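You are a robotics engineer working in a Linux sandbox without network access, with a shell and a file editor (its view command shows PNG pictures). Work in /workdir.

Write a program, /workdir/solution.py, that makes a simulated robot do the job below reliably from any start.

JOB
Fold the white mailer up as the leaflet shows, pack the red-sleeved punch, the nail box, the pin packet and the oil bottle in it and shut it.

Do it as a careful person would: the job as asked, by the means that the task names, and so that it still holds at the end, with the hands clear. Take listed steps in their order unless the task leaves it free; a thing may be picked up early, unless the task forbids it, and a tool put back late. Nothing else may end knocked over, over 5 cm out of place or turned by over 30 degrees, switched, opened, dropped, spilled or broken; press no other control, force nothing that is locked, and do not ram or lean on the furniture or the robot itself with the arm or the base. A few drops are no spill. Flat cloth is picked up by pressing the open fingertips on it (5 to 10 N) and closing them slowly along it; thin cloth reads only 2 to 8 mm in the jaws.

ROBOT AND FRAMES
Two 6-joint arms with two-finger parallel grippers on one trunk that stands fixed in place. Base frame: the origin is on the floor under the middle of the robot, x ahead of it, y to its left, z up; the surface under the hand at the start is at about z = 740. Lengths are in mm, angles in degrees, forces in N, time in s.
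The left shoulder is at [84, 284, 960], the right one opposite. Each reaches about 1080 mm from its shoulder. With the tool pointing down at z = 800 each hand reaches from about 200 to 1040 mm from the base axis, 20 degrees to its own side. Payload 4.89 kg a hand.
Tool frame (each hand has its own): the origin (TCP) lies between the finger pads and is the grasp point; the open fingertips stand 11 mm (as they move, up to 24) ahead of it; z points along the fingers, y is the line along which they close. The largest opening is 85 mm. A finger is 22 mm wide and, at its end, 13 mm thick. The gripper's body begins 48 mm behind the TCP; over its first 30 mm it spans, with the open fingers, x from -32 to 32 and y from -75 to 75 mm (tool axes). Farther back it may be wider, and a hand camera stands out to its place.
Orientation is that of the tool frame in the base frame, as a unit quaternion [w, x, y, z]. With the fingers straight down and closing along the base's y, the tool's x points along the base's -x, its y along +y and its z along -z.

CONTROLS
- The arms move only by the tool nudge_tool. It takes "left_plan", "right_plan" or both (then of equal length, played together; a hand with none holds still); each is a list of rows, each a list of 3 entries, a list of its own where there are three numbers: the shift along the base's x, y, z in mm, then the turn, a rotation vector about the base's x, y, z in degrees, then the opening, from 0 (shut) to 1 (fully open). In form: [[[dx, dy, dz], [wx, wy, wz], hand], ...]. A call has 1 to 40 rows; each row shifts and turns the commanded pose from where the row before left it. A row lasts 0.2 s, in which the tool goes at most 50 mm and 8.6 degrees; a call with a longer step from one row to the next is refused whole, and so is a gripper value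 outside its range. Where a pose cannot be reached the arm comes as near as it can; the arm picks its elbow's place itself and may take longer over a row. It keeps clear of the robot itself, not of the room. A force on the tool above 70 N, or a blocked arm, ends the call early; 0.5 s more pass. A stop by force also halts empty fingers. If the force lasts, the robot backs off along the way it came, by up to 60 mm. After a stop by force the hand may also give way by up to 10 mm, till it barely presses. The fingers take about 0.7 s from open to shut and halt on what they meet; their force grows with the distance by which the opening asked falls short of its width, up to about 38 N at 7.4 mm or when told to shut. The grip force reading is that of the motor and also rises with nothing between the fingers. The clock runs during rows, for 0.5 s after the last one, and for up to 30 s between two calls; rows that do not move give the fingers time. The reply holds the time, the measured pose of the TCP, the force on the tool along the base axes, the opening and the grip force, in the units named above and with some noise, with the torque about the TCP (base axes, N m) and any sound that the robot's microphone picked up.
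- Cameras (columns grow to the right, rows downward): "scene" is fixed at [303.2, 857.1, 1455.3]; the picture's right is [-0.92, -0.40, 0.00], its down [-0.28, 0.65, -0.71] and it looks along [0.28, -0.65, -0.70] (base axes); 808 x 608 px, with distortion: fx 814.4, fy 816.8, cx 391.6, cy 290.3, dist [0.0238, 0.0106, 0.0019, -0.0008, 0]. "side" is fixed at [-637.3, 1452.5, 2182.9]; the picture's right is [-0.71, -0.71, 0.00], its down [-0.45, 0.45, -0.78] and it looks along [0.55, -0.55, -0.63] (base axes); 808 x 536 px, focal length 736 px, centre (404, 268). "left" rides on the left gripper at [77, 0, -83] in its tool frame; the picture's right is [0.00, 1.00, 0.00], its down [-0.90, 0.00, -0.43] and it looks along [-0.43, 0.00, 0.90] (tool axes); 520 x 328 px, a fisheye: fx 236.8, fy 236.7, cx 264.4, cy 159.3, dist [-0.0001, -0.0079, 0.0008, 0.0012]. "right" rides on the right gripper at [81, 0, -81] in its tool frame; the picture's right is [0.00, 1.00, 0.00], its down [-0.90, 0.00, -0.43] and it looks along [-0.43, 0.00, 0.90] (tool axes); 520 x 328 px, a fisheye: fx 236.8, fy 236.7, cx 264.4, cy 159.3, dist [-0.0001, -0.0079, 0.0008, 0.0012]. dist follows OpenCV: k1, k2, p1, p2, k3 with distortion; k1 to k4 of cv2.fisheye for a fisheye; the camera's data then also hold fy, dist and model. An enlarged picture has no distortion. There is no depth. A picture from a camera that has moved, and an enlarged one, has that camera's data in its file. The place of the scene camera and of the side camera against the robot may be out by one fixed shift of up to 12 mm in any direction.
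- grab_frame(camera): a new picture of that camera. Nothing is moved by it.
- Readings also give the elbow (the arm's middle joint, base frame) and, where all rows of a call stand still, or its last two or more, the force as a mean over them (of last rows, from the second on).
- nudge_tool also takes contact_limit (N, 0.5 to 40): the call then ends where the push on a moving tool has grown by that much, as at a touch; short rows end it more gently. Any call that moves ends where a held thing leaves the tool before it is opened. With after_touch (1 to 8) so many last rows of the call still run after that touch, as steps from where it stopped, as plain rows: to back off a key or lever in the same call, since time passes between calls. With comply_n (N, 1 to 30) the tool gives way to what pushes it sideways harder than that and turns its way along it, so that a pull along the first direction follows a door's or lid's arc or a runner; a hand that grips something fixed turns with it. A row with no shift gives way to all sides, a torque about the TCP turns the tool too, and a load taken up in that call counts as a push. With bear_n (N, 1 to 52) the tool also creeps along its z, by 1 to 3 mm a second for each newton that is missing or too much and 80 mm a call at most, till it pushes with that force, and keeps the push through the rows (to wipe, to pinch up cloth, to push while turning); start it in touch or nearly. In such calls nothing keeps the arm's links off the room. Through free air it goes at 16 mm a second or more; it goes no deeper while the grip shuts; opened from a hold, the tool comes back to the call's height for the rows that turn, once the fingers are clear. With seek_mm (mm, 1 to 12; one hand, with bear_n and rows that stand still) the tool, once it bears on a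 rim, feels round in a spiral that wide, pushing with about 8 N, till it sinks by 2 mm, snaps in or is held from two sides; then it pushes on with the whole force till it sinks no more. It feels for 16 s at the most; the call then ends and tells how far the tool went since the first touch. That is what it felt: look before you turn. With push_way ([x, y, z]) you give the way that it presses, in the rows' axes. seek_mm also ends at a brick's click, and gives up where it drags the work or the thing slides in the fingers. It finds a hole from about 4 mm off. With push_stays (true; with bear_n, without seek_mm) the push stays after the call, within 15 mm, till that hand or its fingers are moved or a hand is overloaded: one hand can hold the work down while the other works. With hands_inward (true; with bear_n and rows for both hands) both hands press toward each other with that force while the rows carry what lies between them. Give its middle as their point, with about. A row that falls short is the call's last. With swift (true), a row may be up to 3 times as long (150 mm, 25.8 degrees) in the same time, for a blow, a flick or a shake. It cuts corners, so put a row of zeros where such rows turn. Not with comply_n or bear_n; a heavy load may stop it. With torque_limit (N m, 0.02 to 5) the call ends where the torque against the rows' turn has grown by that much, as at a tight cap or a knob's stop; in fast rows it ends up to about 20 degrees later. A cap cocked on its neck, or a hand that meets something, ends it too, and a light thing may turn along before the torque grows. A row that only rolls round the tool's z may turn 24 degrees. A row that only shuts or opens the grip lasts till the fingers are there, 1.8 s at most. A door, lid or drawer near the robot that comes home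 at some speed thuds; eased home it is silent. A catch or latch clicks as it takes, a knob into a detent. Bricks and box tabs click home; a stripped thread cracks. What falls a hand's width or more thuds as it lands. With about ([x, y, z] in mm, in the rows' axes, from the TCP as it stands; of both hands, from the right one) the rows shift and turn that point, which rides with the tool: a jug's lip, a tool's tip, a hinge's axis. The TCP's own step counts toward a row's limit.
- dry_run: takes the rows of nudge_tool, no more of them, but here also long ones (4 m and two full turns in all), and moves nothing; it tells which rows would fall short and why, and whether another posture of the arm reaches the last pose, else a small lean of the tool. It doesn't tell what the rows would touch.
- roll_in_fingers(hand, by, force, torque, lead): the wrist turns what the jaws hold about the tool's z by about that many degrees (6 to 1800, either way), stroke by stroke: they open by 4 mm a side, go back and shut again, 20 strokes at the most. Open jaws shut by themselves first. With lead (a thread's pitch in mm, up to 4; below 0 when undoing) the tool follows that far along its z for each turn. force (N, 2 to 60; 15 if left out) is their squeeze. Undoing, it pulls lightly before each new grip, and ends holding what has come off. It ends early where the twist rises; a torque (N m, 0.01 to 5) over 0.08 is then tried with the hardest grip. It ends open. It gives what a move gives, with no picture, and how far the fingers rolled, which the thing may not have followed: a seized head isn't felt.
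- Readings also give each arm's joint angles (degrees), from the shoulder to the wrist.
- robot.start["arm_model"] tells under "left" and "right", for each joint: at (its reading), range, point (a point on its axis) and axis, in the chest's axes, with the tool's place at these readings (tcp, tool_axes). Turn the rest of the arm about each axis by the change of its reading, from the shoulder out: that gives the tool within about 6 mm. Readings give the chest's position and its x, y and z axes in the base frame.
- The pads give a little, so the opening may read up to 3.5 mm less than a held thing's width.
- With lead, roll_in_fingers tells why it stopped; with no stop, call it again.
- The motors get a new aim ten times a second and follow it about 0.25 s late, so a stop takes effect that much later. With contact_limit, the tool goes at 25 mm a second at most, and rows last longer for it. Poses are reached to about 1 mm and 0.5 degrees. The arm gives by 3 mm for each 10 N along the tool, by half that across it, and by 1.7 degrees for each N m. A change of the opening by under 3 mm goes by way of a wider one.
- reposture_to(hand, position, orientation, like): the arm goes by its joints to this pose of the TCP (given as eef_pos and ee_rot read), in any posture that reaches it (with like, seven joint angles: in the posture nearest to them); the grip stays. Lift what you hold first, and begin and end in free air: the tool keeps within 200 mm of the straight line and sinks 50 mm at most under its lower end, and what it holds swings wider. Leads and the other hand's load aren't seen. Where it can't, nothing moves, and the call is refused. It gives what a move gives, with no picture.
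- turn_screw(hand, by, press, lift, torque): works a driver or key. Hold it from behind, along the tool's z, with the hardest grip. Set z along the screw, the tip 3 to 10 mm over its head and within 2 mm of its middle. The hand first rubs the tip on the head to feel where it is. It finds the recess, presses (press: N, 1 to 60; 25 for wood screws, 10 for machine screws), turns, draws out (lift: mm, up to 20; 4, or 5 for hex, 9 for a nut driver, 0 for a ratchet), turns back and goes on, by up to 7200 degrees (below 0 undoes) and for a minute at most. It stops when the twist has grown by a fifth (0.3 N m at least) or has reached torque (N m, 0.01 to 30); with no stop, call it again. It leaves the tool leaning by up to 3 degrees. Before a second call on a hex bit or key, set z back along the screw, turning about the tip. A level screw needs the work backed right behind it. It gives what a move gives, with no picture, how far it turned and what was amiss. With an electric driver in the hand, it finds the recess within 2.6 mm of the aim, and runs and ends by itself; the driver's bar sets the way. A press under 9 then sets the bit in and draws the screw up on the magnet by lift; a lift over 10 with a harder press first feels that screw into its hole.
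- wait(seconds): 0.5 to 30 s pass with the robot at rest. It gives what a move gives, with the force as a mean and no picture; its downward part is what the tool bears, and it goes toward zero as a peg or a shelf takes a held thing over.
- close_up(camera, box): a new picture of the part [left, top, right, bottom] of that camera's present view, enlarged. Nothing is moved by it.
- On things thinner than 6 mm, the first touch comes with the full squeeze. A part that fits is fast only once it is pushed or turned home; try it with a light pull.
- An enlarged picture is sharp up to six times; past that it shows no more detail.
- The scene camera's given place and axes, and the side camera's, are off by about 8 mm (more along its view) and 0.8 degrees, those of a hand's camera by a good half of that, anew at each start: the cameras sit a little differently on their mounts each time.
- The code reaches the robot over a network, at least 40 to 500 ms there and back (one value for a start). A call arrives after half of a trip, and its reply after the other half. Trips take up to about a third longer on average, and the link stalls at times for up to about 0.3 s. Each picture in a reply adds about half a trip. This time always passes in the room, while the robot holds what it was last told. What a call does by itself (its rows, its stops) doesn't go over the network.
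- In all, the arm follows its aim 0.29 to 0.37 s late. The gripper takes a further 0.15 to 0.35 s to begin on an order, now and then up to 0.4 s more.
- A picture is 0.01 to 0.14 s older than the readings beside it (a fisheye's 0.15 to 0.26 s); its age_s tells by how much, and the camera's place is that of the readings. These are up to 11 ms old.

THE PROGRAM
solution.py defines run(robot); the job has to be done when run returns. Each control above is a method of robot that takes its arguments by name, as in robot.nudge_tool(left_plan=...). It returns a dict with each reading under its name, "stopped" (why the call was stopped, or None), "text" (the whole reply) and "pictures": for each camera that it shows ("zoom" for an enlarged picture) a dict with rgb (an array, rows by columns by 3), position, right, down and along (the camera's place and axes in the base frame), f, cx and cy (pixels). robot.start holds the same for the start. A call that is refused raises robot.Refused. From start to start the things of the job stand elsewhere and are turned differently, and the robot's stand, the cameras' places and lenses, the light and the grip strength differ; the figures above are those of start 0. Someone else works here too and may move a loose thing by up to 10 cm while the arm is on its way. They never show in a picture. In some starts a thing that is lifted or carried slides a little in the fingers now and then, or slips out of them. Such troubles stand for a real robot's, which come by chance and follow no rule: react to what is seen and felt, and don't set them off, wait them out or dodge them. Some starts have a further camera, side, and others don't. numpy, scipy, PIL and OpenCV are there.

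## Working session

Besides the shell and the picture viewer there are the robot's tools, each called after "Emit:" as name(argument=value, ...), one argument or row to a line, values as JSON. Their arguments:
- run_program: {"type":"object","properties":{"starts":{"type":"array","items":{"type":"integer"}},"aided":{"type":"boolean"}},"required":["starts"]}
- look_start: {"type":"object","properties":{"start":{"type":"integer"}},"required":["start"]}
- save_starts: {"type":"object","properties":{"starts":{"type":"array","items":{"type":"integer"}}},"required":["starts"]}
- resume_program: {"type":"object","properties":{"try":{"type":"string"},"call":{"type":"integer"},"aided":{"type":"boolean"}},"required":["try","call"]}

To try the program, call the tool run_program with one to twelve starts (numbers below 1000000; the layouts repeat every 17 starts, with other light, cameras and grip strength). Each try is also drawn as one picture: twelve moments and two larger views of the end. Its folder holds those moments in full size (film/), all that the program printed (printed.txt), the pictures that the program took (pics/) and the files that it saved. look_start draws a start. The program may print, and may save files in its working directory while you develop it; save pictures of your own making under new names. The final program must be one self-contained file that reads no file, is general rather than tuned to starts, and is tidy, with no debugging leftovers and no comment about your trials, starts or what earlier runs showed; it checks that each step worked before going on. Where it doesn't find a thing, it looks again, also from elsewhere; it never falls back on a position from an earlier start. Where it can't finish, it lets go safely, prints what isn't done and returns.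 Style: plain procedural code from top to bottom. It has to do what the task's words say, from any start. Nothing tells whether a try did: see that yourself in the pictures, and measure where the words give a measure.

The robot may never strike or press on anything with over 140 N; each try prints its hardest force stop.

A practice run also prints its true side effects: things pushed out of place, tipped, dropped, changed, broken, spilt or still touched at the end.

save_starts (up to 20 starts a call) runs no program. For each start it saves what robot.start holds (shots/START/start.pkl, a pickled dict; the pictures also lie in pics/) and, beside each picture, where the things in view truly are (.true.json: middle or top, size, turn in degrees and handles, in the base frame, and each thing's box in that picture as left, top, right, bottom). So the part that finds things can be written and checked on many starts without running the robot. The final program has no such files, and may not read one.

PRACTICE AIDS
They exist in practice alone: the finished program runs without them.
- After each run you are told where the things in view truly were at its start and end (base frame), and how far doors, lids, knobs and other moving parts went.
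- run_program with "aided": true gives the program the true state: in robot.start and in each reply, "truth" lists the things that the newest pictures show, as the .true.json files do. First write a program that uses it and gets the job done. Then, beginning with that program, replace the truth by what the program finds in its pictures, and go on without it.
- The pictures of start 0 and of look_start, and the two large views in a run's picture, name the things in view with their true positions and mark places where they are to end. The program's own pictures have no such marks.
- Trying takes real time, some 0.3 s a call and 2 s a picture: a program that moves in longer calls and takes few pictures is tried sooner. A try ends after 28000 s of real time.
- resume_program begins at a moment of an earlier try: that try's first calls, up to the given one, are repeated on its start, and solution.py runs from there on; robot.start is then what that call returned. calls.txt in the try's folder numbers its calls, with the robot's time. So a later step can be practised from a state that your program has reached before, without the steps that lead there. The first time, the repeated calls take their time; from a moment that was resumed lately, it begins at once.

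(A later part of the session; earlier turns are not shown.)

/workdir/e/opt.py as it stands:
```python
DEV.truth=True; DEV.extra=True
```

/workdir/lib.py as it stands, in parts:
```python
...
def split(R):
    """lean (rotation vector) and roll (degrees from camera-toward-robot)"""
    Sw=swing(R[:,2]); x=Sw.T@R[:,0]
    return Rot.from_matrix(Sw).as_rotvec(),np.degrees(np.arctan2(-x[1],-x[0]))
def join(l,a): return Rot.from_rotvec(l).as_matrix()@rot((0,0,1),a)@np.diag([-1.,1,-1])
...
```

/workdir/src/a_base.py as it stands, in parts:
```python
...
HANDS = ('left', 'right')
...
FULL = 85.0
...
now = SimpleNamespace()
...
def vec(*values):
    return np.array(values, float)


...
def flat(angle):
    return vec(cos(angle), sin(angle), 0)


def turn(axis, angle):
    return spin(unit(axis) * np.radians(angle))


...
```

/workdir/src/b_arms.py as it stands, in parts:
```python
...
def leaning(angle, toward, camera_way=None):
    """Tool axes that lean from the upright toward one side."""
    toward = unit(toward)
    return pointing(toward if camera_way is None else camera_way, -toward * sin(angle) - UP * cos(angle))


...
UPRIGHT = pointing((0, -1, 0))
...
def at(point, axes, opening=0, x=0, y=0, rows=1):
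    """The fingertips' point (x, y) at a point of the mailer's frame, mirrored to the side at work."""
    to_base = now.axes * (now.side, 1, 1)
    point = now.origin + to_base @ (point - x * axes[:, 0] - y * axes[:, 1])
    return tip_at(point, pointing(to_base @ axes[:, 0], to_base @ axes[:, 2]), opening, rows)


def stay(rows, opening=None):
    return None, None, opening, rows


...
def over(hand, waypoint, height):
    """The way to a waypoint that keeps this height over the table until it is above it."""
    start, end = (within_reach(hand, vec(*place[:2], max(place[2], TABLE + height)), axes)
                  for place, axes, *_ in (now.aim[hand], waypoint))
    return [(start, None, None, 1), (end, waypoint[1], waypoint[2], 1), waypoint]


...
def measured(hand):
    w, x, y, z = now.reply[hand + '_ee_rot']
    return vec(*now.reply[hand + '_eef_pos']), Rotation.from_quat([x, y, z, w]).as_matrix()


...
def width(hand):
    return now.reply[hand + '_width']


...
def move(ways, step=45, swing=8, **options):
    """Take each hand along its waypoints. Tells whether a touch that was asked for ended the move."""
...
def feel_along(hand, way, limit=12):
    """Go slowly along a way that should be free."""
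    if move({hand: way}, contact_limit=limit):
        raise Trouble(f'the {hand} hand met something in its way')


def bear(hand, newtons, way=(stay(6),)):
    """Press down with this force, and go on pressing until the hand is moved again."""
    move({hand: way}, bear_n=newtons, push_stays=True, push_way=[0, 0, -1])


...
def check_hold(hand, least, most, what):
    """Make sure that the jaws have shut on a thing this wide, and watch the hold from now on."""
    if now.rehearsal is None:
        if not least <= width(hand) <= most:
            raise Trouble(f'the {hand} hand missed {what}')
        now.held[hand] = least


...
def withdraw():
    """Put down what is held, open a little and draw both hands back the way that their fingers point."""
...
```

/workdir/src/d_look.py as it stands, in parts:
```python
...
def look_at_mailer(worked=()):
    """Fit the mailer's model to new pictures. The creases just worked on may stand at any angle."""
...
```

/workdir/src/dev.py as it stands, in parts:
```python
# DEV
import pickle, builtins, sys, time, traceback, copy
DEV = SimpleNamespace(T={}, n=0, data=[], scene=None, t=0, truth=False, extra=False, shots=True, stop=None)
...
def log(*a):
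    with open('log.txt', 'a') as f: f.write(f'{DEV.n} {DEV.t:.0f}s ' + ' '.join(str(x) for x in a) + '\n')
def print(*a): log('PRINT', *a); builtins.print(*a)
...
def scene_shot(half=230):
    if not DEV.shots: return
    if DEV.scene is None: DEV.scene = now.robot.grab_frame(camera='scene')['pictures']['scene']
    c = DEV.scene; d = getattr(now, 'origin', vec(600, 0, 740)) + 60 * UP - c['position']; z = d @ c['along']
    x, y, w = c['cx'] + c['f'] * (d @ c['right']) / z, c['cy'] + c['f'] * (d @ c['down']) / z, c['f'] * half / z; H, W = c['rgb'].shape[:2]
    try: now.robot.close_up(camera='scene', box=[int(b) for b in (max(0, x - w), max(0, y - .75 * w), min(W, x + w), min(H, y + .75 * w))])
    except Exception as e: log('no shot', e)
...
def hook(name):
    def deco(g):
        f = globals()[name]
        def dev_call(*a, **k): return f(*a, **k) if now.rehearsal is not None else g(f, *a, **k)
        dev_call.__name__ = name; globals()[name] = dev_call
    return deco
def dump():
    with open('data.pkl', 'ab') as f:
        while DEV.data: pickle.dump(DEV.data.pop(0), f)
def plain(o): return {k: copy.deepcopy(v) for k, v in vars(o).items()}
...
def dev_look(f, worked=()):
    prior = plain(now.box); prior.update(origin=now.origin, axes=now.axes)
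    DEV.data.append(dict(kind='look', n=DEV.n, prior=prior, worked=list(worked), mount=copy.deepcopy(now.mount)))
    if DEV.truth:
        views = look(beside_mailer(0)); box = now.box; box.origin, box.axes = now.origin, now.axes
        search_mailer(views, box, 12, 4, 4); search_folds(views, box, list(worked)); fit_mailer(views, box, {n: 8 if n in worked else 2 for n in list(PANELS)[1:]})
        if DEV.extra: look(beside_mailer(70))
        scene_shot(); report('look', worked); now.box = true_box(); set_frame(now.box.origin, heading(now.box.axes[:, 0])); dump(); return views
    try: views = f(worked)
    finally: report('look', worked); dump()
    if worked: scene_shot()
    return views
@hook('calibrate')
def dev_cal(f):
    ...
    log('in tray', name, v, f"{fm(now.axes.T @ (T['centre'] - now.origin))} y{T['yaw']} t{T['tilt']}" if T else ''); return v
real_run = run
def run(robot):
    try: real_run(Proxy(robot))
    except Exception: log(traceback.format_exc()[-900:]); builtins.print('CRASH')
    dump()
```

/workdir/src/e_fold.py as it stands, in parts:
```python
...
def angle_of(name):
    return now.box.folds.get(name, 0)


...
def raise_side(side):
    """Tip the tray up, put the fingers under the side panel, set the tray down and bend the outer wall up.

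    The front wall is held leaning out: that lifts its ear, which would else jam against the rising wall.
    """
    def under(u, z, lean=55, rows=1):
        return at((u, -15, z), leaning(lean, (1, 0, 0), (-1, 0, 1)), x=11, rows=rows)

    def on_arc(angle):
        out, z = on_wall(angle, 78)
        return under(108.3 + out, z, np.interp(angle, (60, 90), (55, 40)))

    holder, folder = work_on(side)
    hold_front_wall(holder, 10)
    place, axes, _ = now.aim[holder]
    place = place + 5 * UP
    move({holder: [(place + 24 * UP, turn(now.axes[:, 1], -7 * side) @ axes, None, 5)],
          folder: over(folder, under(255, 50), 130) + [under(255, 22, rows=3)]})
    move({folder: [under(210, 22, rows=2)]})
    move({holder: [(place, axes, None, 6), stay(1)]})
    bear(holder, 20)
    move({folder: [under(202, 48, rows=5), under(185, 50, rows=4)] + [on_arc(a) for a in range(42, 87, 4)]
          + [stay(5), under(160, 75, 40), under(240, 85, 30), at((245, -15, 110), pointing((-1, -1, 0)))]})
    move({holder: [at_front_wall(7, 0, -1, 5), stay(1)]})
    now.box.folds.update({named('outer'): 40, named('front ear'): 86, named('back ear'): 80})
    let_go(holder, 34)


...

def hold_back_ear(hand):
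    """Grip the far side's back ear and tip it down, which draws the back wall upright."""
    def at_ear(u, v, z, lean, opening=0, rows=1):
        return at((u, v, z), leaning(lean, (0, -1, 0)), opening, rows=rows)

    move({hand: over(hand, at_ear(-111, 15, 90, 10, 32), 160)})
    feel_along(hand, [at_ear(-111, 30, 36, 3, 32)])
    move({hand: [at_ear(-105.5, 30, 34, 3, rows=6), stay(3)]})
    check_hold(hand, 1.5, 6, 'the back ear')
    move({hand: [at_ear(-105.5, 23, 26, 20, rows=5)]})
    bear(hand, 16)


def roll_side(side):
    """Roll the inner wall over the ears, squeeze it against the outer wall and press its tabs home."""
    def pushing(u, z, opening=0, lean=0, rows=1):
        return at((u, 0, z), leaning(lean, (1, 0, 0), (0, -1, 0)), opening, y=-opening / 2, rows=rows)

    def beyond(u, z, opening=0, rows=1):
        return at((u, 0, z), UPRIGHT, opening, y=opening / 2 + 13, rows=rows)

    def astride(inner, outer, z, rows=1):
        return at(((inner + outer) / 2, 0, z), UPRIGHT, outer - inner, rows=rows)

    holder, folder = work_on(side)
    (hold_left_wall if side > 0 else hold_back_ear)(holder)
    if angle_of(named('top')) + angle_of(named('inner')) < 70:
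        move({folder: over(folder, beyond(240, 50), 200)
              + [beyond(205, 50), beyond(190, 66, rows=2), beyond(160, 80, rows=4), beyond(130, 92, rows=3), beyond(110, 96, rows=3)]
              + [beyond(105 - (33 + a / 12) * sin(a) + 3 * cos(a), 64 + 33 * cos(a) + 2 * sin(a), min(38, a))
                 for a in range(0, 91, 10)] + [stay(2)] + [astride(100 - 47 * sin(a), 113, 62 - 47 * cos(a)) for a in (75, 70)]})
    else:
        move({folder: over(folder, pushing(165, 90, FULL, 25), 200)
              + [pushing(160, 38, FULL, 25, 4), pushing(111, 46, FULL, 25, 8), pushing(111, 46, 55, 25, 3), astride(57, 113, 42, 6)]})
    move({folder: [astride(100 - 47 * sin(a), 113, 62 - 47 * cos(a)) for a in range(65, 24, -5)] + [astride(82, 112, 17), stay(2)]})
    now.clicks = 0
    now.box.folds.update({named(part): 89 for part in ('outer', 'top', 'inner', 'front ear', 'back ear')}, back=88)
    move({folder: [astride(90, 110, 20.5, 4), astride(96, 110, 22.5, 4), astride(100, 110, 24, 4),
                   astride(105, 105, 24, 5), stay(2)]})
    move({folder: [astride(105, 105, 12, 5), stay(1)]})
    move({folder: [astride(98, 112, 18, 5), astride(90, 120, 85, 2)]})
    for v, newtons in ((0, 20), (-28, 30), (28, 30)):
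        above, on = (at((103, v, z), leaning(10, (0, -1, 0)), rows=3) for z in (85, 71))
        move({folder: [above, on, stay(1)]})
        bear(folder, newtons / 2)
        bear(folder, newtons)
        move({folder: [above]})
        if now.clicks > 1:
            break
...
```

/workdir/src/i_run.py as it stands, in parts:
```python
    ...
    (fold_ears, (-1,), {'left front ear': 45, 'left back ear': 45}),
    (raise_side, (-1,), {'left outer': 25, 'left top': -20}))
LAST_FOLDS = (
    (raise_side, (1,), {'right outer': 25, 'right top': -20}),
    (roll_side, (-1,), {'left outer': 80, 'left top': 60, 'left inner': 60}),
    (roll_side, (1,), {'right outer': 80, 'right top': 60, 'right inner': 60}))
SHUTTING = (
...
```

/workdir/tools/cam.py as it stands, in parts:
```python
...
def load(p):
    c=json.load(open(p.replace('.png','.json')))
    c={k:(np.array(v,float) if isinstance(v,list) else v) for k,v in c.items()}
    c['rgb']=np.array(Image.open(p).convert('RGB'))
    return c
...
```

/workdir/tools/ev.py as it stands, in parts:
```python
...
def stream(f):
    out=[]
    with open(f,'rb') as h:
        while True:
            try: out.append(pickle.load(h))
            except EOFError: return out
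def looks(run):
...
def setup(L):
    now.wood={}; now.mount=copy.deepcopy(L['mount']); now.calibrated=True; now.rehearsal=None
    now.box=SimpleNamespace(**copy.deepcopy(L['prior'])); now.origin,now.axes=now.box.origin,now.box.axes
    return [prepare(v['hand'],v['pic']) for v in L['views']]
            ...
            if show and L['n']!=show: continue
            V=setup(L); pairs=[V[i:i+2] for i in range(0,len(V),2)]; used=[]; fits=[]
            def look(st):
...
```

View /workdir/v/s.png

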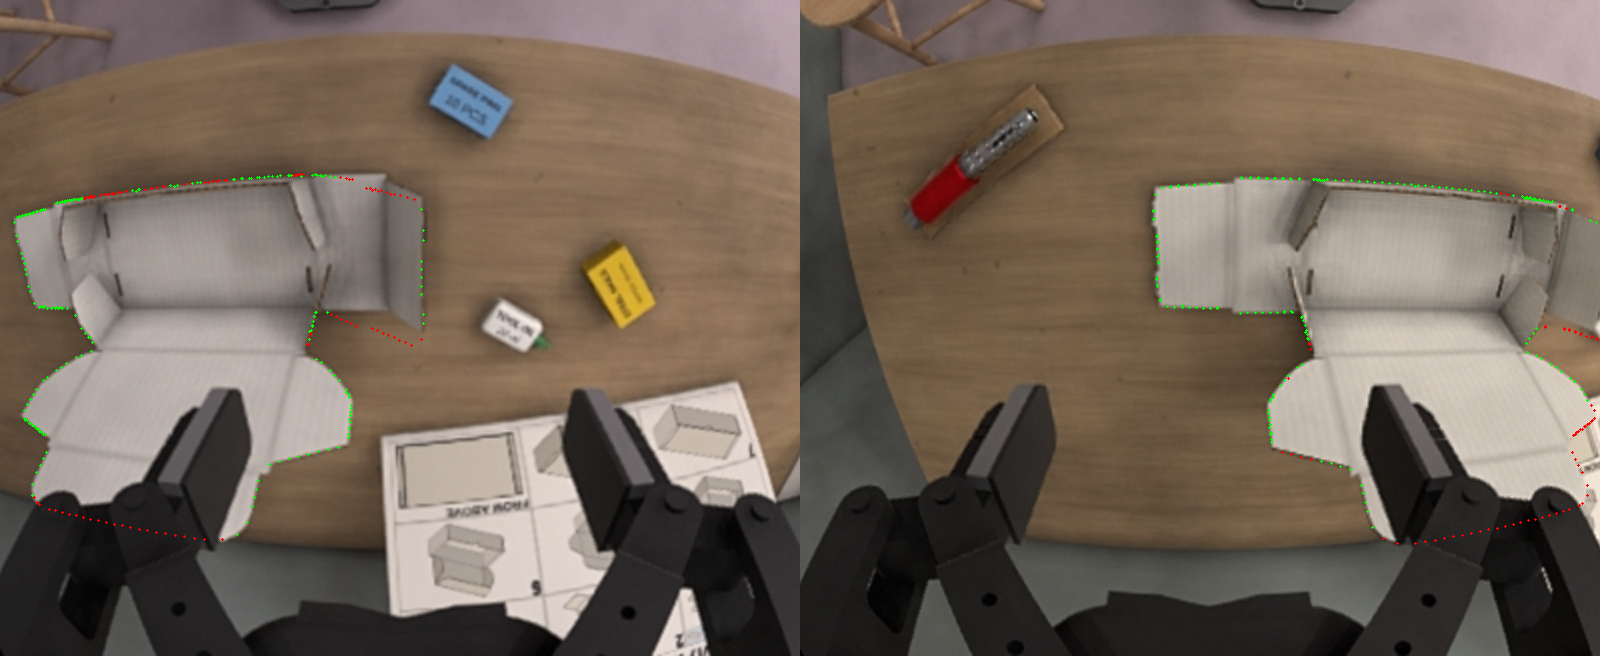

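```bash
cd /workdir; sed -i "s/            V=setup(L); pairs/            if L['worked']==['left outer']: L['worked'].append('left top')\n            V=setup(L); pairs/" tools/ev.py; python3 tools/ev.py 050 | tail -3
python3 - <<'E'
p='/workdir/src/dev.py'; s=open(p).read()
s=s.replace("real_run = run\n", '''@hook('make_room')
def dev_room(f):
    DEV.places = f(); return DEV.places
def keep_state():
    d = {k: copy.deepcopy(v) for k, v in vars(now).items() if k in ('mount', 'wood', 'calibrated', 'fixed', 'inland', 'origin', 'axes', 'side')}
    d.update(box=plain(now.box), things={n: plain(t) for n, t in now.things.items()}, places=getattr(DEV, 'places', None))
    with open('states.pkl', 'ab') as f: pickle.dump((DEV.n, zlib.compress(pickle.dumps(d))), f)
def restore(robot, blob, n):
    d = pickle.loads(zlib.decompress(base64.b85decode(blob))); DEV.n = n; DEV.places = d.pop('places')
    vars(now).update(robot=robot, reply=robot.start, held={}, clicks=0, rehearsal=None, **d)
    now.box = SimpleNamespace(**now.box); now.things = {n: SimpleNamespace(**t) for n, t in now.things.items()}
    now.aim = {hand: (*measured(hand), min(FULL, width(hand))) for hand in HANDS}
    return DEV.places
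real_run = run
''')
s=s.replace("import pickle, builtins","import zlib, base64, pickle, builtins")
s=s.replace("""    if worked: scene_shot()
    return views""","""    if worked: scene_shot()
    keep_state()
    return views""")
s=s.replace("except Exception: log(traceback","except Trouble as e: print('STOP', e); withdraw()\n    except Exception: log(traceback")
open(p,'w').write(s)
E
cat > tools/res.py <<'E'
"""res.py RUN CALL 'code' -> e/opt.py that resumes with the state kept last at or before CALL+8"""
import sys,glob,pickle,base64,zlib
run,call,code=sys.argv[1],int(sys.argv[2]),sys.argv[3]
S=[]
with open(glob.glob(f'runs/{run}*/states.pkl')[0],'rb') as f:
    while True:
        try: S.append(pickle.load(f))
        except EOFError: break
n,b=[s for s in S if s[0]<=call+8][-1]; print('state of call',n,[s[0] for s in S])
open('e/opt.py','w').write(f"def real_run(robot):\n    first, second, third = restore(robot, {base64.b85encode(b)!r}, {call})\n"+''.join('    '+l+'\n' for l in code.split('\n')))
E
python3 - <<'E'
import sys; sys.argv=['x']
exec(open('/workdir/tools/ev.py').read().split("if __name__")[0])
import zlib
R=stream(glob.glob('runs/051*/data.pkl')[0])
m=[r for r in R if r['kind']=='map'][-1]; L=[r for r in R if r['kind']=='look' and r['n']==199][0]
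th=m['things']; th['oil bottle'].update(centre=vec(655,210,749),way=flat(90)); th['nail box'].update(centre=vec(460,345,751),way=flat(30))
box=L['prior']; print(box)
d=dict(mount=L['mount'],wood={},calibrated=True,fixed=m['fixed'],inland=m['inland'],origin=box['origin'],axes=box['axes'],side=1,box=box,things=th,places=(vec(540,-40),vec(540,0),vec(590,0)))
pickle.dump((200,zlib.compress(pickle.dumps(d))),open(glob.glob('runs/051*/')[0]+'states.pkl','wb'))
E
python3 -c "import numpy; print(numpy.__version__)"
```

```text
050_start3 151 err 0.6,-0.3 0.3 lo=4/2 lt=61/59 [0.90 0.7]  0.8s
050_start3 169 err 0.7,-1.1 0.2 lo=3/2 lt=65/64 [0.92 0.7]  0.8s
050_start3 187 err 1.1,-1.6 0.2 lo=5/3 lt=58/59 [0.89 0.7]  0.8s
{'origin': array([538.,  -1., 740.]), 'axes': array([[ 2.22044605e-16,  1.00000000e+00,  0.00000000e+00],
       [-1.00000000e+00,  2.22044605e-16,  0.00000000e+00],
       [ 0.00000000e+00,  0.00000000e+00,  1.00000000e+00]]), 'folds': {'front': 85.3, 'back': 75.2, 'lid': 0.5, 'tuck': 1.0, 'left front ear': 86.5, 'left back ear': 79.8, 'left wing': 0.2, 'left outer': 39.2, 'left top': 1.2, 'left inner': 1.3, 'right front ear': 76.8, 'right back ear': 67.2, 'right wing': -0.0, 'right outer': 43, 'right top': 1.2, 'right inner': 0.0}}
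2.3.5
```

```bash
cd /workdir; ./mk2; python3 tools/mock2.py -k 12 | cut -c1-200; python3 tools/res.py 051 200 "look_at_mailer()
work_through(LAST_FOLDS[1:])
take_to(third, carry_tray)
for name in THINGS: pack(name)
work_through(SHUTTING)"; ./mk2 src/dev.py e/opt.py
```

```text
1493 solution.py
12 [540, -40] [540, 0] [590, 0] oil->[655, 210] nai->[490, 360] r+1@[706, -139] l+1@[540, -40] The mailer is folded, packed and shut. | 226 calls 780s cpu 21 rollerr 0
state of call 200 [200]
1635 solution.py
```

Emit:
resume_program(
  try="051_start12",
  call=200,
  aided=true,
)

```text
start 12: the program ran to its end; ended at 715 s after 88 calls; force stops 0; side effects: none; picture: runs/052_start12/film.png
truly, at the start (base frame, mm): white mailer middle [706.0, -139.0, 741.0], turned 145.0 degrees; red-sleeved punch middle [604.0, -452.0, 762.0], turned -14.0 degrees; white mailer inside top [704.0, -142.0, 743.0], turned 145.0 degrees; nail box middle [468.0, 220.0, 751.0], turned 148.0 degrees; pin packet middle [640.0, 320.0, 749.0], turned -161.0 degrees; oil bottle middle [572.0, 220.0, 749.0], turned -25.0 degrees; leaflet middle [883.0, 281.0, 873.0], turned -90.0 degrees; white mailer right lid wing middle [506.0, -216.0, 741.0], turned to 0.0 degrees (shut 90.0, open 0.0); white mailer right back ear middle [548.0, -136.0, 741.0], turned to 0.0 degrees (shut 90.0, open 0.0); white mailer lid middle [604.0, -284.0, 741.0], turned to -0.0 degrees (shut 90.0, open 0.0); white mailer tuck flap middle [556.0, -353.0, 741.0], turned to -0.0 degrees (shut 90.0, open 0.0); white mailer back wall middle [655.0, -212.0, 741.0], turned to -0.0 degrees (shut 90.0, open 0.0); white mailer right outer wall middle [592.0, -59.0, 741.0], turned to -0.0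 degrees (shut 90.0, open 0.0); white mailer right wall top middle [565.0, -40.0, 741.0], turned to 0.0 degrees (shut 90.0, open 0.0); white mailer right inner wall middle [537.0, -21.0, 741.0], turned to 0.0 degrees (shut 90.0, open 0.0); white mailer left lid wing middle [702.0, -354.0, 741.0], turned to 0.0 degrees (shut 90.0, open 0.0)
truly, at the end (base frame, mm): white mailer middle [549.0, 7.0, 741.0], turned -92.0 degrees; red-sleeved punch middle [604.0, -452.0, 762.0], turned -14.0 degrees; white mailer inside top [553.0, 6.0, 743.0], turned -92.0 degrees; nail box middle [458.0, 343.0, 751.0], turned -150.0 degrees; pin packet middle [640.0, 320.0, 749.0], turned -161.0 degrees; oil bottle middle [655.0, 201.0, 749.0], turned -90.0 degrees; white mailer tuck flap middle [663.0, 3.0, 936.0], turned to 0.7 degrees (shut 90.0, open 0.0); white mailer right lid wing middle [634.0, -115.0, 857.0], turned to 0.2 degrees (shut 90.0, open 0.0); white mailer left lid wing middle [640.0, 124.0, 857.0], turned to 1.3 degrees (shut 90.0, open 0.0); white mailer left inner wall middle [552.0, 123.0, 804.0], turned to 70.9 degrees (shut 90.0, open 0.0); white mailer right inner wall middle [543.0, -185.0, 793.0], turned to 0.9 degrees (shut 90.0, open 0.0); white mailer left wall top middle [553.0, 153.0, 793.0], turned to 41.7 degrees (shut 90.0, open 0.0); white mailer lid middle [637.0, 4.0, 856.0], turned to -7.7 degrees (shut 90.0, open 0.0); white mailer right wall top middle [544.0, -157.0, 775.0], turned to 0.8 degrees (shut 90.0, open 0.0); white mailer left front ear middle [516.0, 114.0, 773.0], turned to 86.6 degrees (shut 90.0, open 0.0); white mailer right front ear middle [510.0, -99.0, 773.0], turned to 86.4 degrees (shut 90.0, open 0.0)
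truly, parts that move: white mailer right lid wing turns from 90 (shut) to 0 (open) degrees: 0 at the start, 0 to 0 on the way, 0 at the end; white mailer right back ear turns from 90 (shut) to 0 (open) degrees: 0 at the start, 0 to 0 on the way, 0 at the end; white mailer lid turns from 90 (shut) to 0 (open) degrees: -0 at the start, -0 to -0 on the way, -0 at the end; white mailer tuck flap turns from 90 (shut) to 0 (open) degrees: -0 at the start, -0 to -0 on the way, -0 at the end; white mailer back wall turns from 90 (shut) to 0 (open) degrees: -0 at the start, -0 to -0 on the way, 0 at the end; white mailer right outer wall turns from 90 (shut) to 0 (open) degrees: -0 at the start, -0 to -0 on the way, 0 at the end; white mailer right wall top turns from 90 (shut) to 0 (open) degrees: 0 at the start, 0 to 0 on the way, -0 at the end; white mailer right inner wall turns from 90 (shut) to 0 (open) degrees: 0 at the start, 0 to 0 on the way, 0 at the end
STOP not folded far enough: left outer, left top
```

```bash
cd /workdir; ./lg 052 220
```

```text
052_start12 11:39
203 523s look at 540,1 -89.8 err -0.1,0.1,0.7 0.2 rfe=77/87 [0.94 0.7]
229 585s look at 548,4 -90.4 err -2.6,3.4,0.5 -1.4 fr=86/80 ba=80/92 lbe=89/79 lo=55/52 lt=46/37 li=83/69 rfe=77/86 rbe=69/80 [0.72 0.8]
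257 646s look at 547,5 -91.3 err -0.5,0.2,0.6 -0.3 ba=81/92 lbe=89/79 lo=56/52 lt=6/40 li=101/69 rfe=77/86 rbe=69/80 [0.81 0.7]
284 707s look at 548,7 -91.6 err 0.3,-0.6,0.5 0.4 ba=82/92 lbe=89/79 lo=53/52 lt=31/42 li=82/71 rfe=77/86 rbe=70/80 [0.82 0.7]
285 707s PRINT STOP not folded far enough: left outer, left top
STOP not folded far enough: left outer, left top
```

```bash
cd /workdir; ./tr 052 200 284 230; ls runs/052*/pics | head -40
```

```text
204 hold_back_ear:892<roll_side:912 |R 114,16,88 w32.6 F0,0,-0 M0,0,1 y-90 t0 fr80 ba74 rfe87 rbe80 ro38
205 feel_along:256<hold_back_ear:893<roll_side:912 |R 111,31,38 w32.6 F-1,-1,-0 M0,0,1 y-90 t0 fr80 ba74 rfe87 rbe80 ro38
206 hold_back_ear:894<roll_side:912 |R 106,30,35 w3.1 F0,0,1 M0,1,1 y-90 t0 fr80 ba74 rfe87 rbe89 ro38
207 hold_back_ear:896<roll_side:912 |R 104,23,26 w3.1 F0,-1,0 M-2,3,2 y-91 t0 fr80 ba90 rfe87 rbe89 ro37
208 bear:262<hold_back_ear:897<roll_side:912 |R 104,24,25 w3.1 F1,-5,16 M-1,3,2 y-91 t0 fr80 ba92 rfe87 rbe89 ro37
209 roll_side:914<real_run:1632 |L -82,-1,47 w59.2 F0,0,3 |r 106,25,23 w3.1 F5,2,16 M3,5,1 y-89 t0 lfe91 lbe90 lo88 lt68 li42 rfe86 rbe92 ro36
210 roll_side:921<real_run:1632 |L -95,-3,20 w30.8 F1,1,1 |r 106,25,23 w3.1 F4,2,15 M2,5,1 y-89 t0 lfe92 lbe90 lo90 lt60 li98 rfe86 rbe92 ro36
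211 roll_side:924<real_run:1632 |L -103,-2,21 w9.3 F-2,0,-3 |r 105,25,24 w3.1 F2,0,15 M-1,5,4 y-89 t1 lfe90 lbe90 lo90 lt61 li118 rfe86 rbe91 ro36
212 roll_side:926<real_run:1632 |L -105,0,18 w9.3 F-6,-5,16 |r 105,25,24 w2.8 F0,3,17 M0,5,1 y-89 t0 lfe90 lbe90 lo90 lt62 li118 rfe86 rbe90 ro36
213 roll_side:927<real_run:1632 |L -105,0,84 w30.0 F0,1,-1 |r 105,25,24 w2.8 F-1,0,16 M0,5,1 y-89 t0 lfe89 lo90 lt57 li106 rfe86 rbe90 ro36
214 roll_side:930<real_run:1632 |L -103,-1,70 w0.0 F-1,0,1 |r 105,25,24 w2.8 F-1,1,16 M0,5,1 y-89 t0 lfe89 lbe90 lo89 lt56 li99 rfe86 rbe90 ro36
215 bear:262<roll_side:931 |L -103,-1,68 w0.0 F-1,-1,9 |r 105,25,24 w2.8 F0,2,16 M0,5,1 y-89 t0 lfe89 lbe90 lo89 lt59 li91 rfe86 rbe90 ro36
216 bear:262<roll_side:932 |L -102,-1,67 w0.0 F0,-2,20 |r 105,25,24 w2.8 F0,2,16 M0,5,1 y-89 t0 lfe89 lbe90 lo88 lt68 li77 rfe86 rbe90 ro36
217 roll_side:933<real_run:1632 |L -104,0,82 w0.0 F1,0,-0 |r 104,26,22 w2.8 F0,0,14 M0,5,1 y-89 t0 lfe89 lo85 lt40 li72 rfe86 rbe90 ro36
218 roll_side:930<real_run:1632 |L -103,-30,69 w0.0 F-1,-1,3 |r 104,26,22 w2.8 F1,-2,16 M0,5,1 y-89 t0 lfe89 lo85 lt40 li71 rfe86 rbe91 ro36
219 bear:262<roll_side:931 |L -104,-29,68 w0.0 F-1,-2,14 |r 104,26,22 w2.8 F-1,0,15 M0,5,1 y-89 t0 lfe88 lo84 lt51 li59 rfe86 rbe91 ro36
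220 bear:262<roll_side:932 |L -104,-28,67 w0.0 F-3,-5,29 |r 104,26,23 w2.8 F0,1,18 M0,5,1 y-89 t0 lfe88 lbe89 lo84 lt67 li53 rfe86 rbe90 ro36
221 roll_side:933<real_run:1632 |L -104,-30,79 w0.0 F0,0,-0 |r 104,26,22 w2.8 F0,-2,15 M0,5,1 y-89 t0 lfe88 lo84 lt52 li69 rfe86 rbe90 ro36
222 roll_side:930<real_run:1632 |L -104,25,69 w0.0 F0,0,3 |r 104,26,22 w2.8 F1,-1,16 M0,5,1 y-89 t0 lfe88 lbe89 lo84 lt48 li70 rfe86 rbe91 ro36
223 bear:262<roll_side:931 |L -103,26,68 w0.0 F-1,-1,14 |r 104,26,22 w2.8 F1,-1,16 M0,5,1 y-89 t0 lfe88 lbe89 lo83 lt55 li62 rfe86 rbe91 ro36
224 bear:262<roll_side:932 |L -103,26,66 w0.0 F-1,-5,29 |r 104,26,22 w2.8 F-1,1,16 M0,5,1 y-89 t0 lfe88 lbe89 lo83 lt65 li53 rfe86 rbe90 ro36
225 roll_side:933<real_run:1632 |L -105,27,79 w0.0 F1,0,0 |r 104,26,22 w2.8 F0,-1,16 M0,5,1 y-89 t0 lbe89 lo83 lt50 li69 rfe86 rbe91 ro36
226 let_go:282<roll_side:936 |l -105,27,79 w0.0 F0,0,0 |R 103,22,127 w14.1 F0,0,0 M0,5,1 y-89 t0 li-8 lfe87 lbe79 lo52 lt37 li69 rfe86 rbe80
232 hold_back_ear:892<roll_side:912 |R 112,14,88 w31.6 F0,0,-0 M3,-3,1 y-89 t0 fr83 ba78 li-8 rfe86 rbe80 ro31
233 feel_along:256<hold_back_ear:893<roll_side:912 |R 109,31,35 w31.6 F0,0,-0 M3,-3,1 y-89 t0 fr83 ba78 li-8 rfe86 rbe80 ro31
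234 hold_back_ear:894<roll_side:912 |R 108,30,33 w3.0 F0,0,0 M3,-2,1 y-90 t0 fr83 ba78 li-8 rfe86 rbe90 ro31
235 hold_back_ear:896<roll_side:912 |R 108,23,27 w3.3 F2,1,6 M1,0,3 y-91 t2 fr83 ba92 li-8 rfe86 rbe89 ro31
236 bear:262<hold_back_ear:897<roll_side:912 |R 105,24,25 w3.3 F4,0,17 M1,0,1 y-91 t0 fr83 ba92 li-8 rfe86 rbe89 ro31
237 roll_side:919<real_run:1632 |L -87,0,39 w55.6 F0,0,0 |r 105,24,25 w3.3 F3,1,17 M1,-1,1 y-91 t0 lfe89 lbe90 lo88 lt37 li87 rfe86 rbe90 ro31
238 roll_side:921<real_run:1632 |L -95,-2,15 w29.7 F0,0,0 |r 105,24,25 w3.3 F3,1,18 M1,-1,1 y-91 t0 lfe89 lbe90 lo89 lt45 li114 rfe86 rbe90 ro31
239 roll_side:924<real_run:1632 |L -108,-1,21 w9.2 F2,1,0 |r 105,23,25 w2.9 F0,0,16 M-1,-1,3 y-91 t1 lfe90 lbe90 lo90 lt58 li122 rfe86 rbe90 ro31
240 roll_side:926<real_run:1632 |L -106,0,19 w9.2 F-4,-6,17 |r 105,23,25 w3.5 F-2,1,15 M-1,-1,1 y-91 t0 lfe90 lbe90 lo90 lt59 li120 rfe86 rbe89 ro31
241 roll_side:927<real_run:1632 |L -106,-4,84 w30.4 F-1,0,1 |r 105,23,25 w3.5 F-1,0,15 M-1,-1,2 y-91 t0 lfe89 lbe90 lo89 lt54 li106 rfe86 rbe89 ro31
242 roll_side:930<real_run:1632 |L -103,0,72 w0.0 F0,1,-0 |r 105,23,25 w3.5 F-2,0,15 M-1,-1,2 y-91 t0 lfe89 lbe90 lo89 lt53 li100 rfe86 rbe89 ro31
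243 bear:262<roll_side:931 |L -103,0,68 w0.0 F-2,-3,9 |r 105,23,25 w3.5 F-3,0,14 M-1,-1,1 y-91 t0 lfe89 lbe90 lo88 lt57 li89 rfe86 rbe89 ro31
244 bear:262<roll_side:932 |L -102,0,67 w0.0 F0,-6,21 |r 105,23,25 w3.5 F-2,1,16 M-1,-1,1 y-91 t0 lfe89 lbe90 lo88 lt70 li83 rfe86 rbe89 ro31
245 roll_side:933<real_run:1632 |L -106,-1,82 w0.0 F0,0,1 |r 105,23,25 w3.5 F-1,0,16 M0,-1,2 y-91 t0 lfe89 lbe89 lo88 lt54 li80 rfe86 rbe89 ro31
246 roll_side:930<real_run:1632 |L -103,-28,70 w0.0 F0,1,1 |r 105,23,25 w3.5 F-1,0,17 M0,-1,2 y-91 t0 lfe89 lo88 lt50 li80 rfe86 rbe89 ro31
247 bear:262<roll_side:931 |L -104,-29,67 w0.0 F0,-5,16 |r 105,23,25 w3.5 F-1,1,17 M0,-1,1 y-91 t0 lfe89 lo87 lt64 li73 rfe86 rbe89 ro31
248 bear:262<roll_side:932 |L -103,-28,65 w0.0 F1,-6,28 |r 105,23,25 w3.5 F-3,2,15 M0,-1,1 y-91 t0 lfe89 lo88 lt73 li73 rfe86 rbe89 ro31
249 roll_side:933<real_run:1632 |L -105,-31,84 w0.0 F0,0,1 |r 105,23,25 w2.8 F-1,0,15 M0,-1,2 y-91 t0 lfe89 lo87 lt55 li74 rfe86 rbe89 ro31
250 roll_side:930<real_run:1632 |L -104,27,69 w0.0 F-1,0,0 |r 105,23,25 w3.4 F-2,0,16 M0,0,2 y-91 t0 lfe89 lbe89 lo87 lt53 li74 rfe86 rbe89 ro31
251 bear:262<roll_side:931 |L -103,28,67 w0.0 F-1,-2,15 |r 105,23,25 w3.4 F-2,1,15 M0,0,1 y-91 t0 lfe89 lbe89 lo86 lt65 li70 rfe86 rbe89 ro31
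252 bear:262<roll_side:932 |L -103,28,66 w0.0 F0,-4,27 |r 105,23,25 w3.4 F-1,2,14 M0,0,1 y-91 t0 lfe89 lbe89 lo87 lt71 li69 rfe86 rbe89 ro31
253 roll_side:933<real_run:1632 |L -103,26,80 w0.0 F0,0,0 |r 105,23,25 w2.7 F-1,-2,16 M0,-1,2 y-91 t0 lbe89 lo86 lt50 li69 rfe86 rbe89 ro31
254 let_go:282<roll_side:936 |l -103,26,79 w0.0 F0,-1,0 |R 106,24,125 w13.6 F-1,0,-0 M-1,-1,1 y-91 t0 li-8 lfe87 lbe79 lo52 lt40 li69 rfe86 rbe80
259 hold_back_ear:892<roll_side:912 |l -187,-47,289 w85.1 F1,0,1 |R 110,14,90 w32.0 F2,-1,-1 M1,0,1 y-91 t0 fr84 ba79 li-8 rfe86 rbe80 ro31
260 feel_along:256<hold_back_ear:893<roll_side:912 |l -187,-47,289 w85.1 F0,1,-0 |R 110,30,36 w32.0 F0,0,-1 M1,0,1 y-91 t0 fr84 ba79 li-8 rfe86 rbe80 ro31
261 hold_back_ear:894<roll_side:912 |l -187,-47,289 w85.1 F0,0,-1 |R 107,29,34 w3.0 F1,0,1 M1,1,1 y-92 t0 fr84 ba79 li-8 rfe86 rbe90 ro31
262 hold_back_ear:896<roll_side:912 |l -187,-47,289 w85.1 F0,0,-0 |R 105,23,27 w3.0 F0,3,5 M-1,3,3 y-92 t1 fr84 ba92 li-8 rfe86 rbe89 ro31
263 bear:262<hold_back_ear:897<roll_side:912 |l -187,-47,289 w85.1 F0,0,-0 |R 105,24,25 w3.0 F3,2,16 M-1,3,1 y-92 t0 fr84 ba92 li-8 rfe86 rbe89 ro31
264 roll_side:919<real_run:1632 |L -87,1,39 w55.6 F0,1,0 |r 105,24,25 w3.3 F3,2,15 M0,3,1 y-92 t0 lfe90 lbe90 lo90 lt36 li86 rfe86 rbe90 ro31
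265 roll_side:921<real_run:1632 |L -98,0,15 w30.0 F1,0,0 |r 105,24,25 w3.3 F2,1,15 M-1,3,1 y-92 t0 lfe90 lbe90 lo90 lt51 li108 rfe86 rbe90 ro31
266 roll_side:924<real_run:1632 |L -105,-1,24 w9.2 F1,0,-2 |r 104,24,25 w3.3 F2,2,14 M-1,2,2 y-92 t1 lfe90 lbe90 lo90 lt59 li121 rfe86 rbe90 ro31
267 roll_side:926<real_run:1632 |L -106,-2,21 w9.2 F-4,-10,24 |r 105,24,27 w2.6 F2,0,15 M-1,2,1 y-92 t0 lfe90 lbe90 lo90 lt60 li120 rfe86 rbe90 ro31
268 roll_side:927<real_run:1632 |L -105,-2,84 w30.6 F-1,-1,1 |r 105,24,26 w2.6 F1,-1,16 M-1,2,1 y-92 t0 lfe89 lbe90 lo89 lt59 li105 rfe86 rbe90 ro31
269 roll_side:930<real_run:1632 |L -102,0,70 w0.0 F0,-1,-0 |r 105,24,26 w2.6 F1,0,16 M-1,2,1 y-92 t0 lfe89 lbe90 lo89 lt58 li100 rfe86 rbe90 ro31
270 bear:262<roll_side:931 |L -103,-2,67 w0.0 F-1,-2,11 |r 105,24,27 w2.6 F1,0,16 M-1,2,1 y-92 t0 lfe89 lbe90 lo88 lt62 li88 rfe86 rbe90 ro31
271 bear:262<roll_side:932 |L -102,-1,67 w0.0 F-2,-4,20 |r 105,24,27 w2.6 F1,0,16 M-1,2,1 y-92 t0 lfe89 lbe90 lo88 lt74 li83 rfe86 rbe90 ro31
272 roll_side:933<real_run:1632 |L -106,-2,82 w0.0 F0,0,1 |r 105,24,26 w2.6 F1,-2,16 M-1,2,1 y-92 t0 lfe89 lbe89 lo88 lt56 li79 rfe86 rbe90 ro31
273 roll_side:930<real_run:1632 |L -103,-30,69 w0.0 F0,1,3 |r 105,24,26 w2.6 F0,-1,16 M-1,2,1 y-92 t0 lfe89 lo87 lt54 li79 rfe86 rbe90 ro31
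274 bear:262<roll_side:931 |L -103,-28,67 w0.0 F-1,-1,14 |r 105,24,26 w2.6 F1,0,16 M-1,2,1 y-92 t0 lfe89 lo87 lt62 li73 rfe86 rbe90 ro31
275 bear:262<roll_side:932 |L -101,-28,66 w0.0 F1,-4,30 |r 105,24,26 w2.6 F1,1,16 M-1,2,1 y-92 t0 lfe89 lo88 lt76 li73 rfe86 rbe90 ro31
276 roll_side:933<real_run:1632 |L -104,-29,81 w0.0 F1,0,0 |r 105,24,26 w2.6 F2,-1,16 M-1,2,1 y-92 t0 lfe89 lo87 lt58 li74 rfe86 rbe90 ro31
277 roll_side:930<real_run:1632 |L -103,26,71 w0.0 F0,0,-1 |r 105,24,26 w2.6 F1,-1,17 M-1,2,1 y-92 t0 lfe89 lbe89 lo87 lt55 li74 rfe86 rbe90 ro31
278 bear:262<roll_side:931 |L -103,27,66 w0.0 F-2,-1,14 |r 105,24,26 w2.6 F1,1,16 M-1,2,1 y-92 t0 lfe89 lbe89 lo86 lt66 li70 rfe86 rbe90 ro31
279 bear:262<roll_side:932 |L -103,27,65 w0.0 F-1,-3,29 |r 105,24,26 w2.6 F1,2,16 M-1,2,1 y-92 t0 lfe89 lbe89 lo86 lt73 li65 rfe86 rbe90 ro31
280 roll_side:933<real_run:1632 |L -104,26,81 w0.0 F0,0,0 |r 105,24,26 w2.6 F1,-3,16 M-1,2,1 y-92 t0 lbe89 lo86 lt58 li72 rfe86 rbe90 ro31
281 let_go:282<roll_side:936 |l -104,26,81 w0.0 F0,0,1 |R 107,21,129 w14.2 F0,0,1 M-2,2,1 y-92 t0 li-8 lfe87 lbe79 lo52 lt42 li71 rfe86 rbe80
242_left.json
242_left.png
243_right.json
243_right.png
270_left.json
270_left.png
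271_right.json
271_right.png
272_scene.json
272_scene.png
273_zoom.json
273_zoom.png
299_left.json
299_left.png
300_right.json
300_right.png
301_zoom.json
301_zoom.png
328_left.json
328_left.png
329_right.json
329_right.png
330_zoom.json
330_zoom.png
331_zoom.json
331_zoom.png
```

```bash
cd /workdir; python3 - <<'E'
import sys; sys.argv=['x']
exec(open('/workdir/tools/ev.py').read().split("if __name__")[0])
for run in ('050','051','052'):
    tr=[l for l in open(glob.glob(f'runs/{run}*/trace.txt')[0])]
    for L in looks(run):
        if L['prior']['folds'].get('back',0)<60: continue
        V=setup(L); look=lambda st: V[:2]
        now.box.folds['back']=84
        try: look_at_mailer(list(L['worked'])+['back'])
        except Trouble: pass
        nxt=[re.search(r' ba(\d+)',l) for l in tr if int(l.split()[0])>=L['n']]; nxt=[m[1] for m in nxt if m][:1]
        T=L['views'][-1]['T']; f=now.box.folds
        print(run,L['n'],f"back {f['back']:.1f} lid {f['lid']:.1f} tuck {f['tuck']:.1f} | true back",nxt,'lid',T['lid']['now'],'tuck',T['tuck flap']['now'])
E
```

```text
050 101 back 82.5 lid 2.1 tuck -0.8 | true back ['82'] lid 1.2 tuck 0.7
050 117 back 79.9 lid 0.8 tuck -0.0 | true back ['79'] lid 0.5 tuck 0.7
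050 133 back 78.4 lid 0.6 tuck -0.1 | true back ['78'] lid 0.4 tuck 0.7
050 151 back 77.0 lid -0.1 tuck 0.4 | true back ['76'] lid 0.3 tuck 0.7
050 169 back 76.9 lid 0.1 tuck 0.0 | true back ['76'] lid 0.3 tuck 0.6
050 187 back 76.4 lid 0.2 tuck 0.1 | true back [] lid 0.3 tuck 0.6
051 117 back 82.6 lid 1.3 tuck -0.2 | true back ['82'] lid 1.3 tuck 1.2
051 133 back 79.0 lid 0.4 tuck 0.6 | true back ['78'] lid 0.6 tuck 1.1
051 149 back 79.8 lid 0.4 tuck 0.5 | true back ['79'] lid 0.5 tuck 1.1
051 167 back 76.2 lid 0.0 tuck 0.7 | true back ['75'] lid 0.5 tuck 1.1
051 182 back 75.7 lid 0.4 tuck 0.7 | true back ['75'] lid 0.5 tuck 1.0
051 199 back 75.1 lid -0.2 tuck 0.8 | true back ['74'] lid 0.5 tuck 1.0
051 219 back 82.0 lid 0.5 tuck 0.3 | true back ['82'] lid 0.3 tuck 1.0
051 236 back 81.5 lid 0.6 tuck -0.8 | true back ['81'] lid 0.6 tuck -0.2
051 254 back 82.2 lid 0.8 tuck -1.4 | true back ['81'] lid 1.2 tuck -0.3Traceback (most recent call last):
  File "<stdin>", line 13, in <module>
KeyError: 'lid'
```

```bash
cd /workdir; python3 - <<'E'
p='src/e_fold.py'; s=open(p).read()
old=s[s.index('def hold_back_ear'):s.index('def roll_side')]
new='''def hold_back_ear(hand):
    """Grip the far side's back ear and tip it down until the back wall is almost upright.

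    If that wall leans out, its ear props up the double wall's top; if it leans in, its own edge does.
    """
    def at_ear(u, v, z, opening=0, tipped=0, rows=1):
        tip = turn((1, 0, 0), tipped)
        return at(vec(u, 59, 0) + tip @ (0, v - 59, z), tip @ leaning(5, (0, -1, 0)), opening, rows=rows)

    move({hand: over(hand, at_ear(-111, 15, 90, 32), 160)})
    feel_along(hand, [at_ear(-111, 30, 34, 32)])
    move({hand: [at_ear(-105.5, 30, 32, rows=6), stay(3)]})
    check_hold(hand, 1.5, 6, 'the back ear')
    move({hand: [at_ear(-105.5, 30, 32, 0, 86 - angle_of('back'), 5)]})
    bear(hand, 14)


'''
s=s.replace(old,new)
s=s.replace('''    def beyond(u, z, opening=0, rows=1):
        return at((u, 0, z), UPRIGHT, opening, y=opening / 2 + 13, rows=rows)
''','''    def beyond(u, z, opening=0, lean=0, rows=1):
        return at((u, 0, z), leaning(lean, (1, 0, 0), (0, -1, 0)), opening, y=opening / 2 + 13, rows=rows)
''')
s=s.replace('''over(folder, beyond(240, 50), 200)
              + [beyond(205, 50), beyond(190, 66, rows=2), beyond(160, 80, rows=4),''','''over(folder, beyond(235, 45, 0, 25), 200)
              + [beyond(200, 52, 0, 25, 2), beyond(185, 66, 0, 18, 2), beyond(160, 80, 0, 6, 4),''')
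s=s.replace('''[on_arc(a) for a in range(42, 87, 4)]
          + [stay(5),''','''[on_arc(a) for a in range(42, 91, 4)]
          + [stay(8),''')
s=s.replace("astride(105, 105, 12, 5), stay(1)","astride(105, 105, 16, 3), stay(1)").replace("astride(98, 112, 18, 5), astride(90, 120, 85, 2)","astride(98, 112, 20, 5), astride(90, 120, 85, 2)")
open(p,'w').write(s)
p='src/i_run.py'; s=open(p).read()
s=s.replace("{'left outer': 25, 'left top': -20}","{'left outer': 25, 'left top': -20, 'back': 60}").replace("{'right outer': 25, 'right top': -20}","{'right outer': 25, 'right top': -20, 'back': 60}")
s=s.replace("{'left outer': 80, 'left top': 60, 'left inner': 60}","{'left outer': 80, 'left top': 20, 'left inner': 60, 'back': 60}").replace("'right top': 60,","'right top': 20,")
open(p,'w').write(s)
E
python3 tools/res.py 051 200 "look_at_mailer(['back'])
h,_=work_on(1); hold_front_wall(h,-1); let_go(h,34)
look_at_mailer(['back'])
work_through(LAST_FOLDS[1:])
take_to(third, carry_tray)
for name in THINGS: pack(name)
work_through(SHUTTING)"; ./mk2 src/dev.py e/opt.py
```

```text
state of call 200 [200]
1641 solution.py
```

Emit:
resume_program(
  try="051_start12",
  call=200,
  aided=true,
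)

```text
start 12: the program ran to its end; ended at 912 s after 167 calls; force stops 0; side effects: none; picture: runs/053_start12/film.png
truly, at the start (base frame, mm): white mailer middle [706.0, -139.0, 741.0], turned 145.0 degrees; red-sleeved punch middle [604.0, -452.0, 762.0], turned -14.0 degrees; white mailer inside top [704.0, -142.0, 743.0], turned 145.0 degrees; nail box middle [468.0, 220.0, 751.0], turned 148.0 degrees; pin packet middle [640.0, 320.0, 749.0], turned -161.0 degrees; oil bottle middle [572.0, 220.0, 749.0], turned -25.0 degrees; leaflet middle [883.0, 281.0, 873.0], turned -90.0 degrees; white mailer right lid wing middle [506.0, -216.0, 741.0], turned to 0.0 degrees (shut 90.0, open 0.0); white mailer right back ear middle [548.0, -136.0, 741.0], turned to 0.0 degrees (shut 90.0, open 0.0); white mailer lid middle [604.0, -284.0, 741.0], turned to -0.0 degrees (shut 90.0, open 0.0); white mailer tuck flap middle [556.0, -353.0, 741.0], turned to -0.0 degrees (shut 90.0, open 0.0); white mailer back wall middle [655.0, -212.0, 741.0], turned to -0.0 degrees (shut 90.0, open 0.0); white mailer right outer wall middle [592.0, -59.0, 741.0], turned to -0.0 degrees (shut 90.0, open 0.0); white mailer right wall top middle [565.0, -40.0, 741.0], turned to 0.0 degrees (shut 90.0, open 0.0); white mailer right inner wall middle [537.0, -21.0, 741.0], turned to 0.0 degrees (shut 90.0, open 0.0); white mailer left lid wing middle [702.0, -354.0, 741.0], turned to 0.0 degrees (shut 90.0, open 0.0)
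truly, at the end (base frame, mm): white mailer middle [595.0, 4.0, 741.0], turned -91.0 degrees; red-sleeved punch middle [555.0, 8.0, 759.0], turned 91.0 degrees; white mailer inside top [599.0, 4.0, 743.0], turned -91.0 degrees; nail box middle [609.0, 80.0, 754.0], turned 179.0 degrees; oil bottle middle [615.0, -31.0, 752.0], turned -1.0 degrees; white mailer right wall top middle [593.0, -101.0, 803.0], turned to 87.8 degrees (shut 90.0, open 0.0); white mailer left wall top middle [596.0, 110.0, 803.0], turned to 87.5 degrees (shut 90.0, open 0.0); white mailer right lid wing middle [591.0, -93.0, 786.0], turned to 88.8 degrees (shut 90.0, open 0.0); white mailer left lid wing middle [594.0, 102.0, 786.0], turned to 88.8 degrees (shut 90.0, open 0.0); white mailer left front ear middle [561.0, 110.0, 773.0], turned to 89.5 degrees (shut 90.0, open 0.0); white mailer right front ear middle [558.0, -100.0, 773.0], turned to 89.5 degrees (shut 90.0, open 0.0); white mailer right outer wall middle [593.0, -104.0, 772.0], turned to 89.5 degrees (shut 90.0, open 0.0); white mailer left outer wall middle [596.0, 113.0, 772.0], turned to 89.5 degrees (shut 90.0, open 0.0); white mailer right inner wall middle [593.0, -97.0, 773.0], turned to 91.6 degrees (shut 90.0, open 0.0); white mailer left inner wall middle [596.0, 106.0, 773.0], turned to 91.8 degrees (shut 90.0, open 0.0); white mailer right back ear middle [626.0, -101.0, 770.0], turned to 89.5 degrees (shut 90.0, open 0.0)
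truly, parts that move: white mailer right lid wing turns from 90 (shut) to 0 (open) degrees: 0 at the start, 0 to 0 on the way, 0 at the end; white mailer right back ear turns from 90 (shut) to 0 (open) degrees: 0 at the start, 0 to 0 on the way, 0 at the end; white mailer lid turns from 90 (shut) to 0 (open) degrees: -0 at the start, -0 to -0 on the way, -0 at the end; white mailer tuck flap turns from 90 (shut) to 0 (open) degrees: -0 at the start, -0 to -0 on the way, -0 at the end; white mailer back wall turns from 90 (shut) to 0 (open) degrees: -0 at the start, -0 to -0 on the way, -0 at the end; white mailer right outer wall turns from 90 (shut) to 0 (open) degrees: -0 at the start, -0 to -0 on the way, -0 at the end; white mailer right wall top turns from 90 (shut) to 0 (open) degrees: 0 at the start, 0 to 0 on the way, 0 at the end; white mailer right inner wall turns from 90 (shut) to 0 (open) degrees: 0 at the start, 0 to 0 on the way, 0 at the end
Packing the punch: the right hand lost its hold
Packing the nail box: the left hand missed the nail box
```

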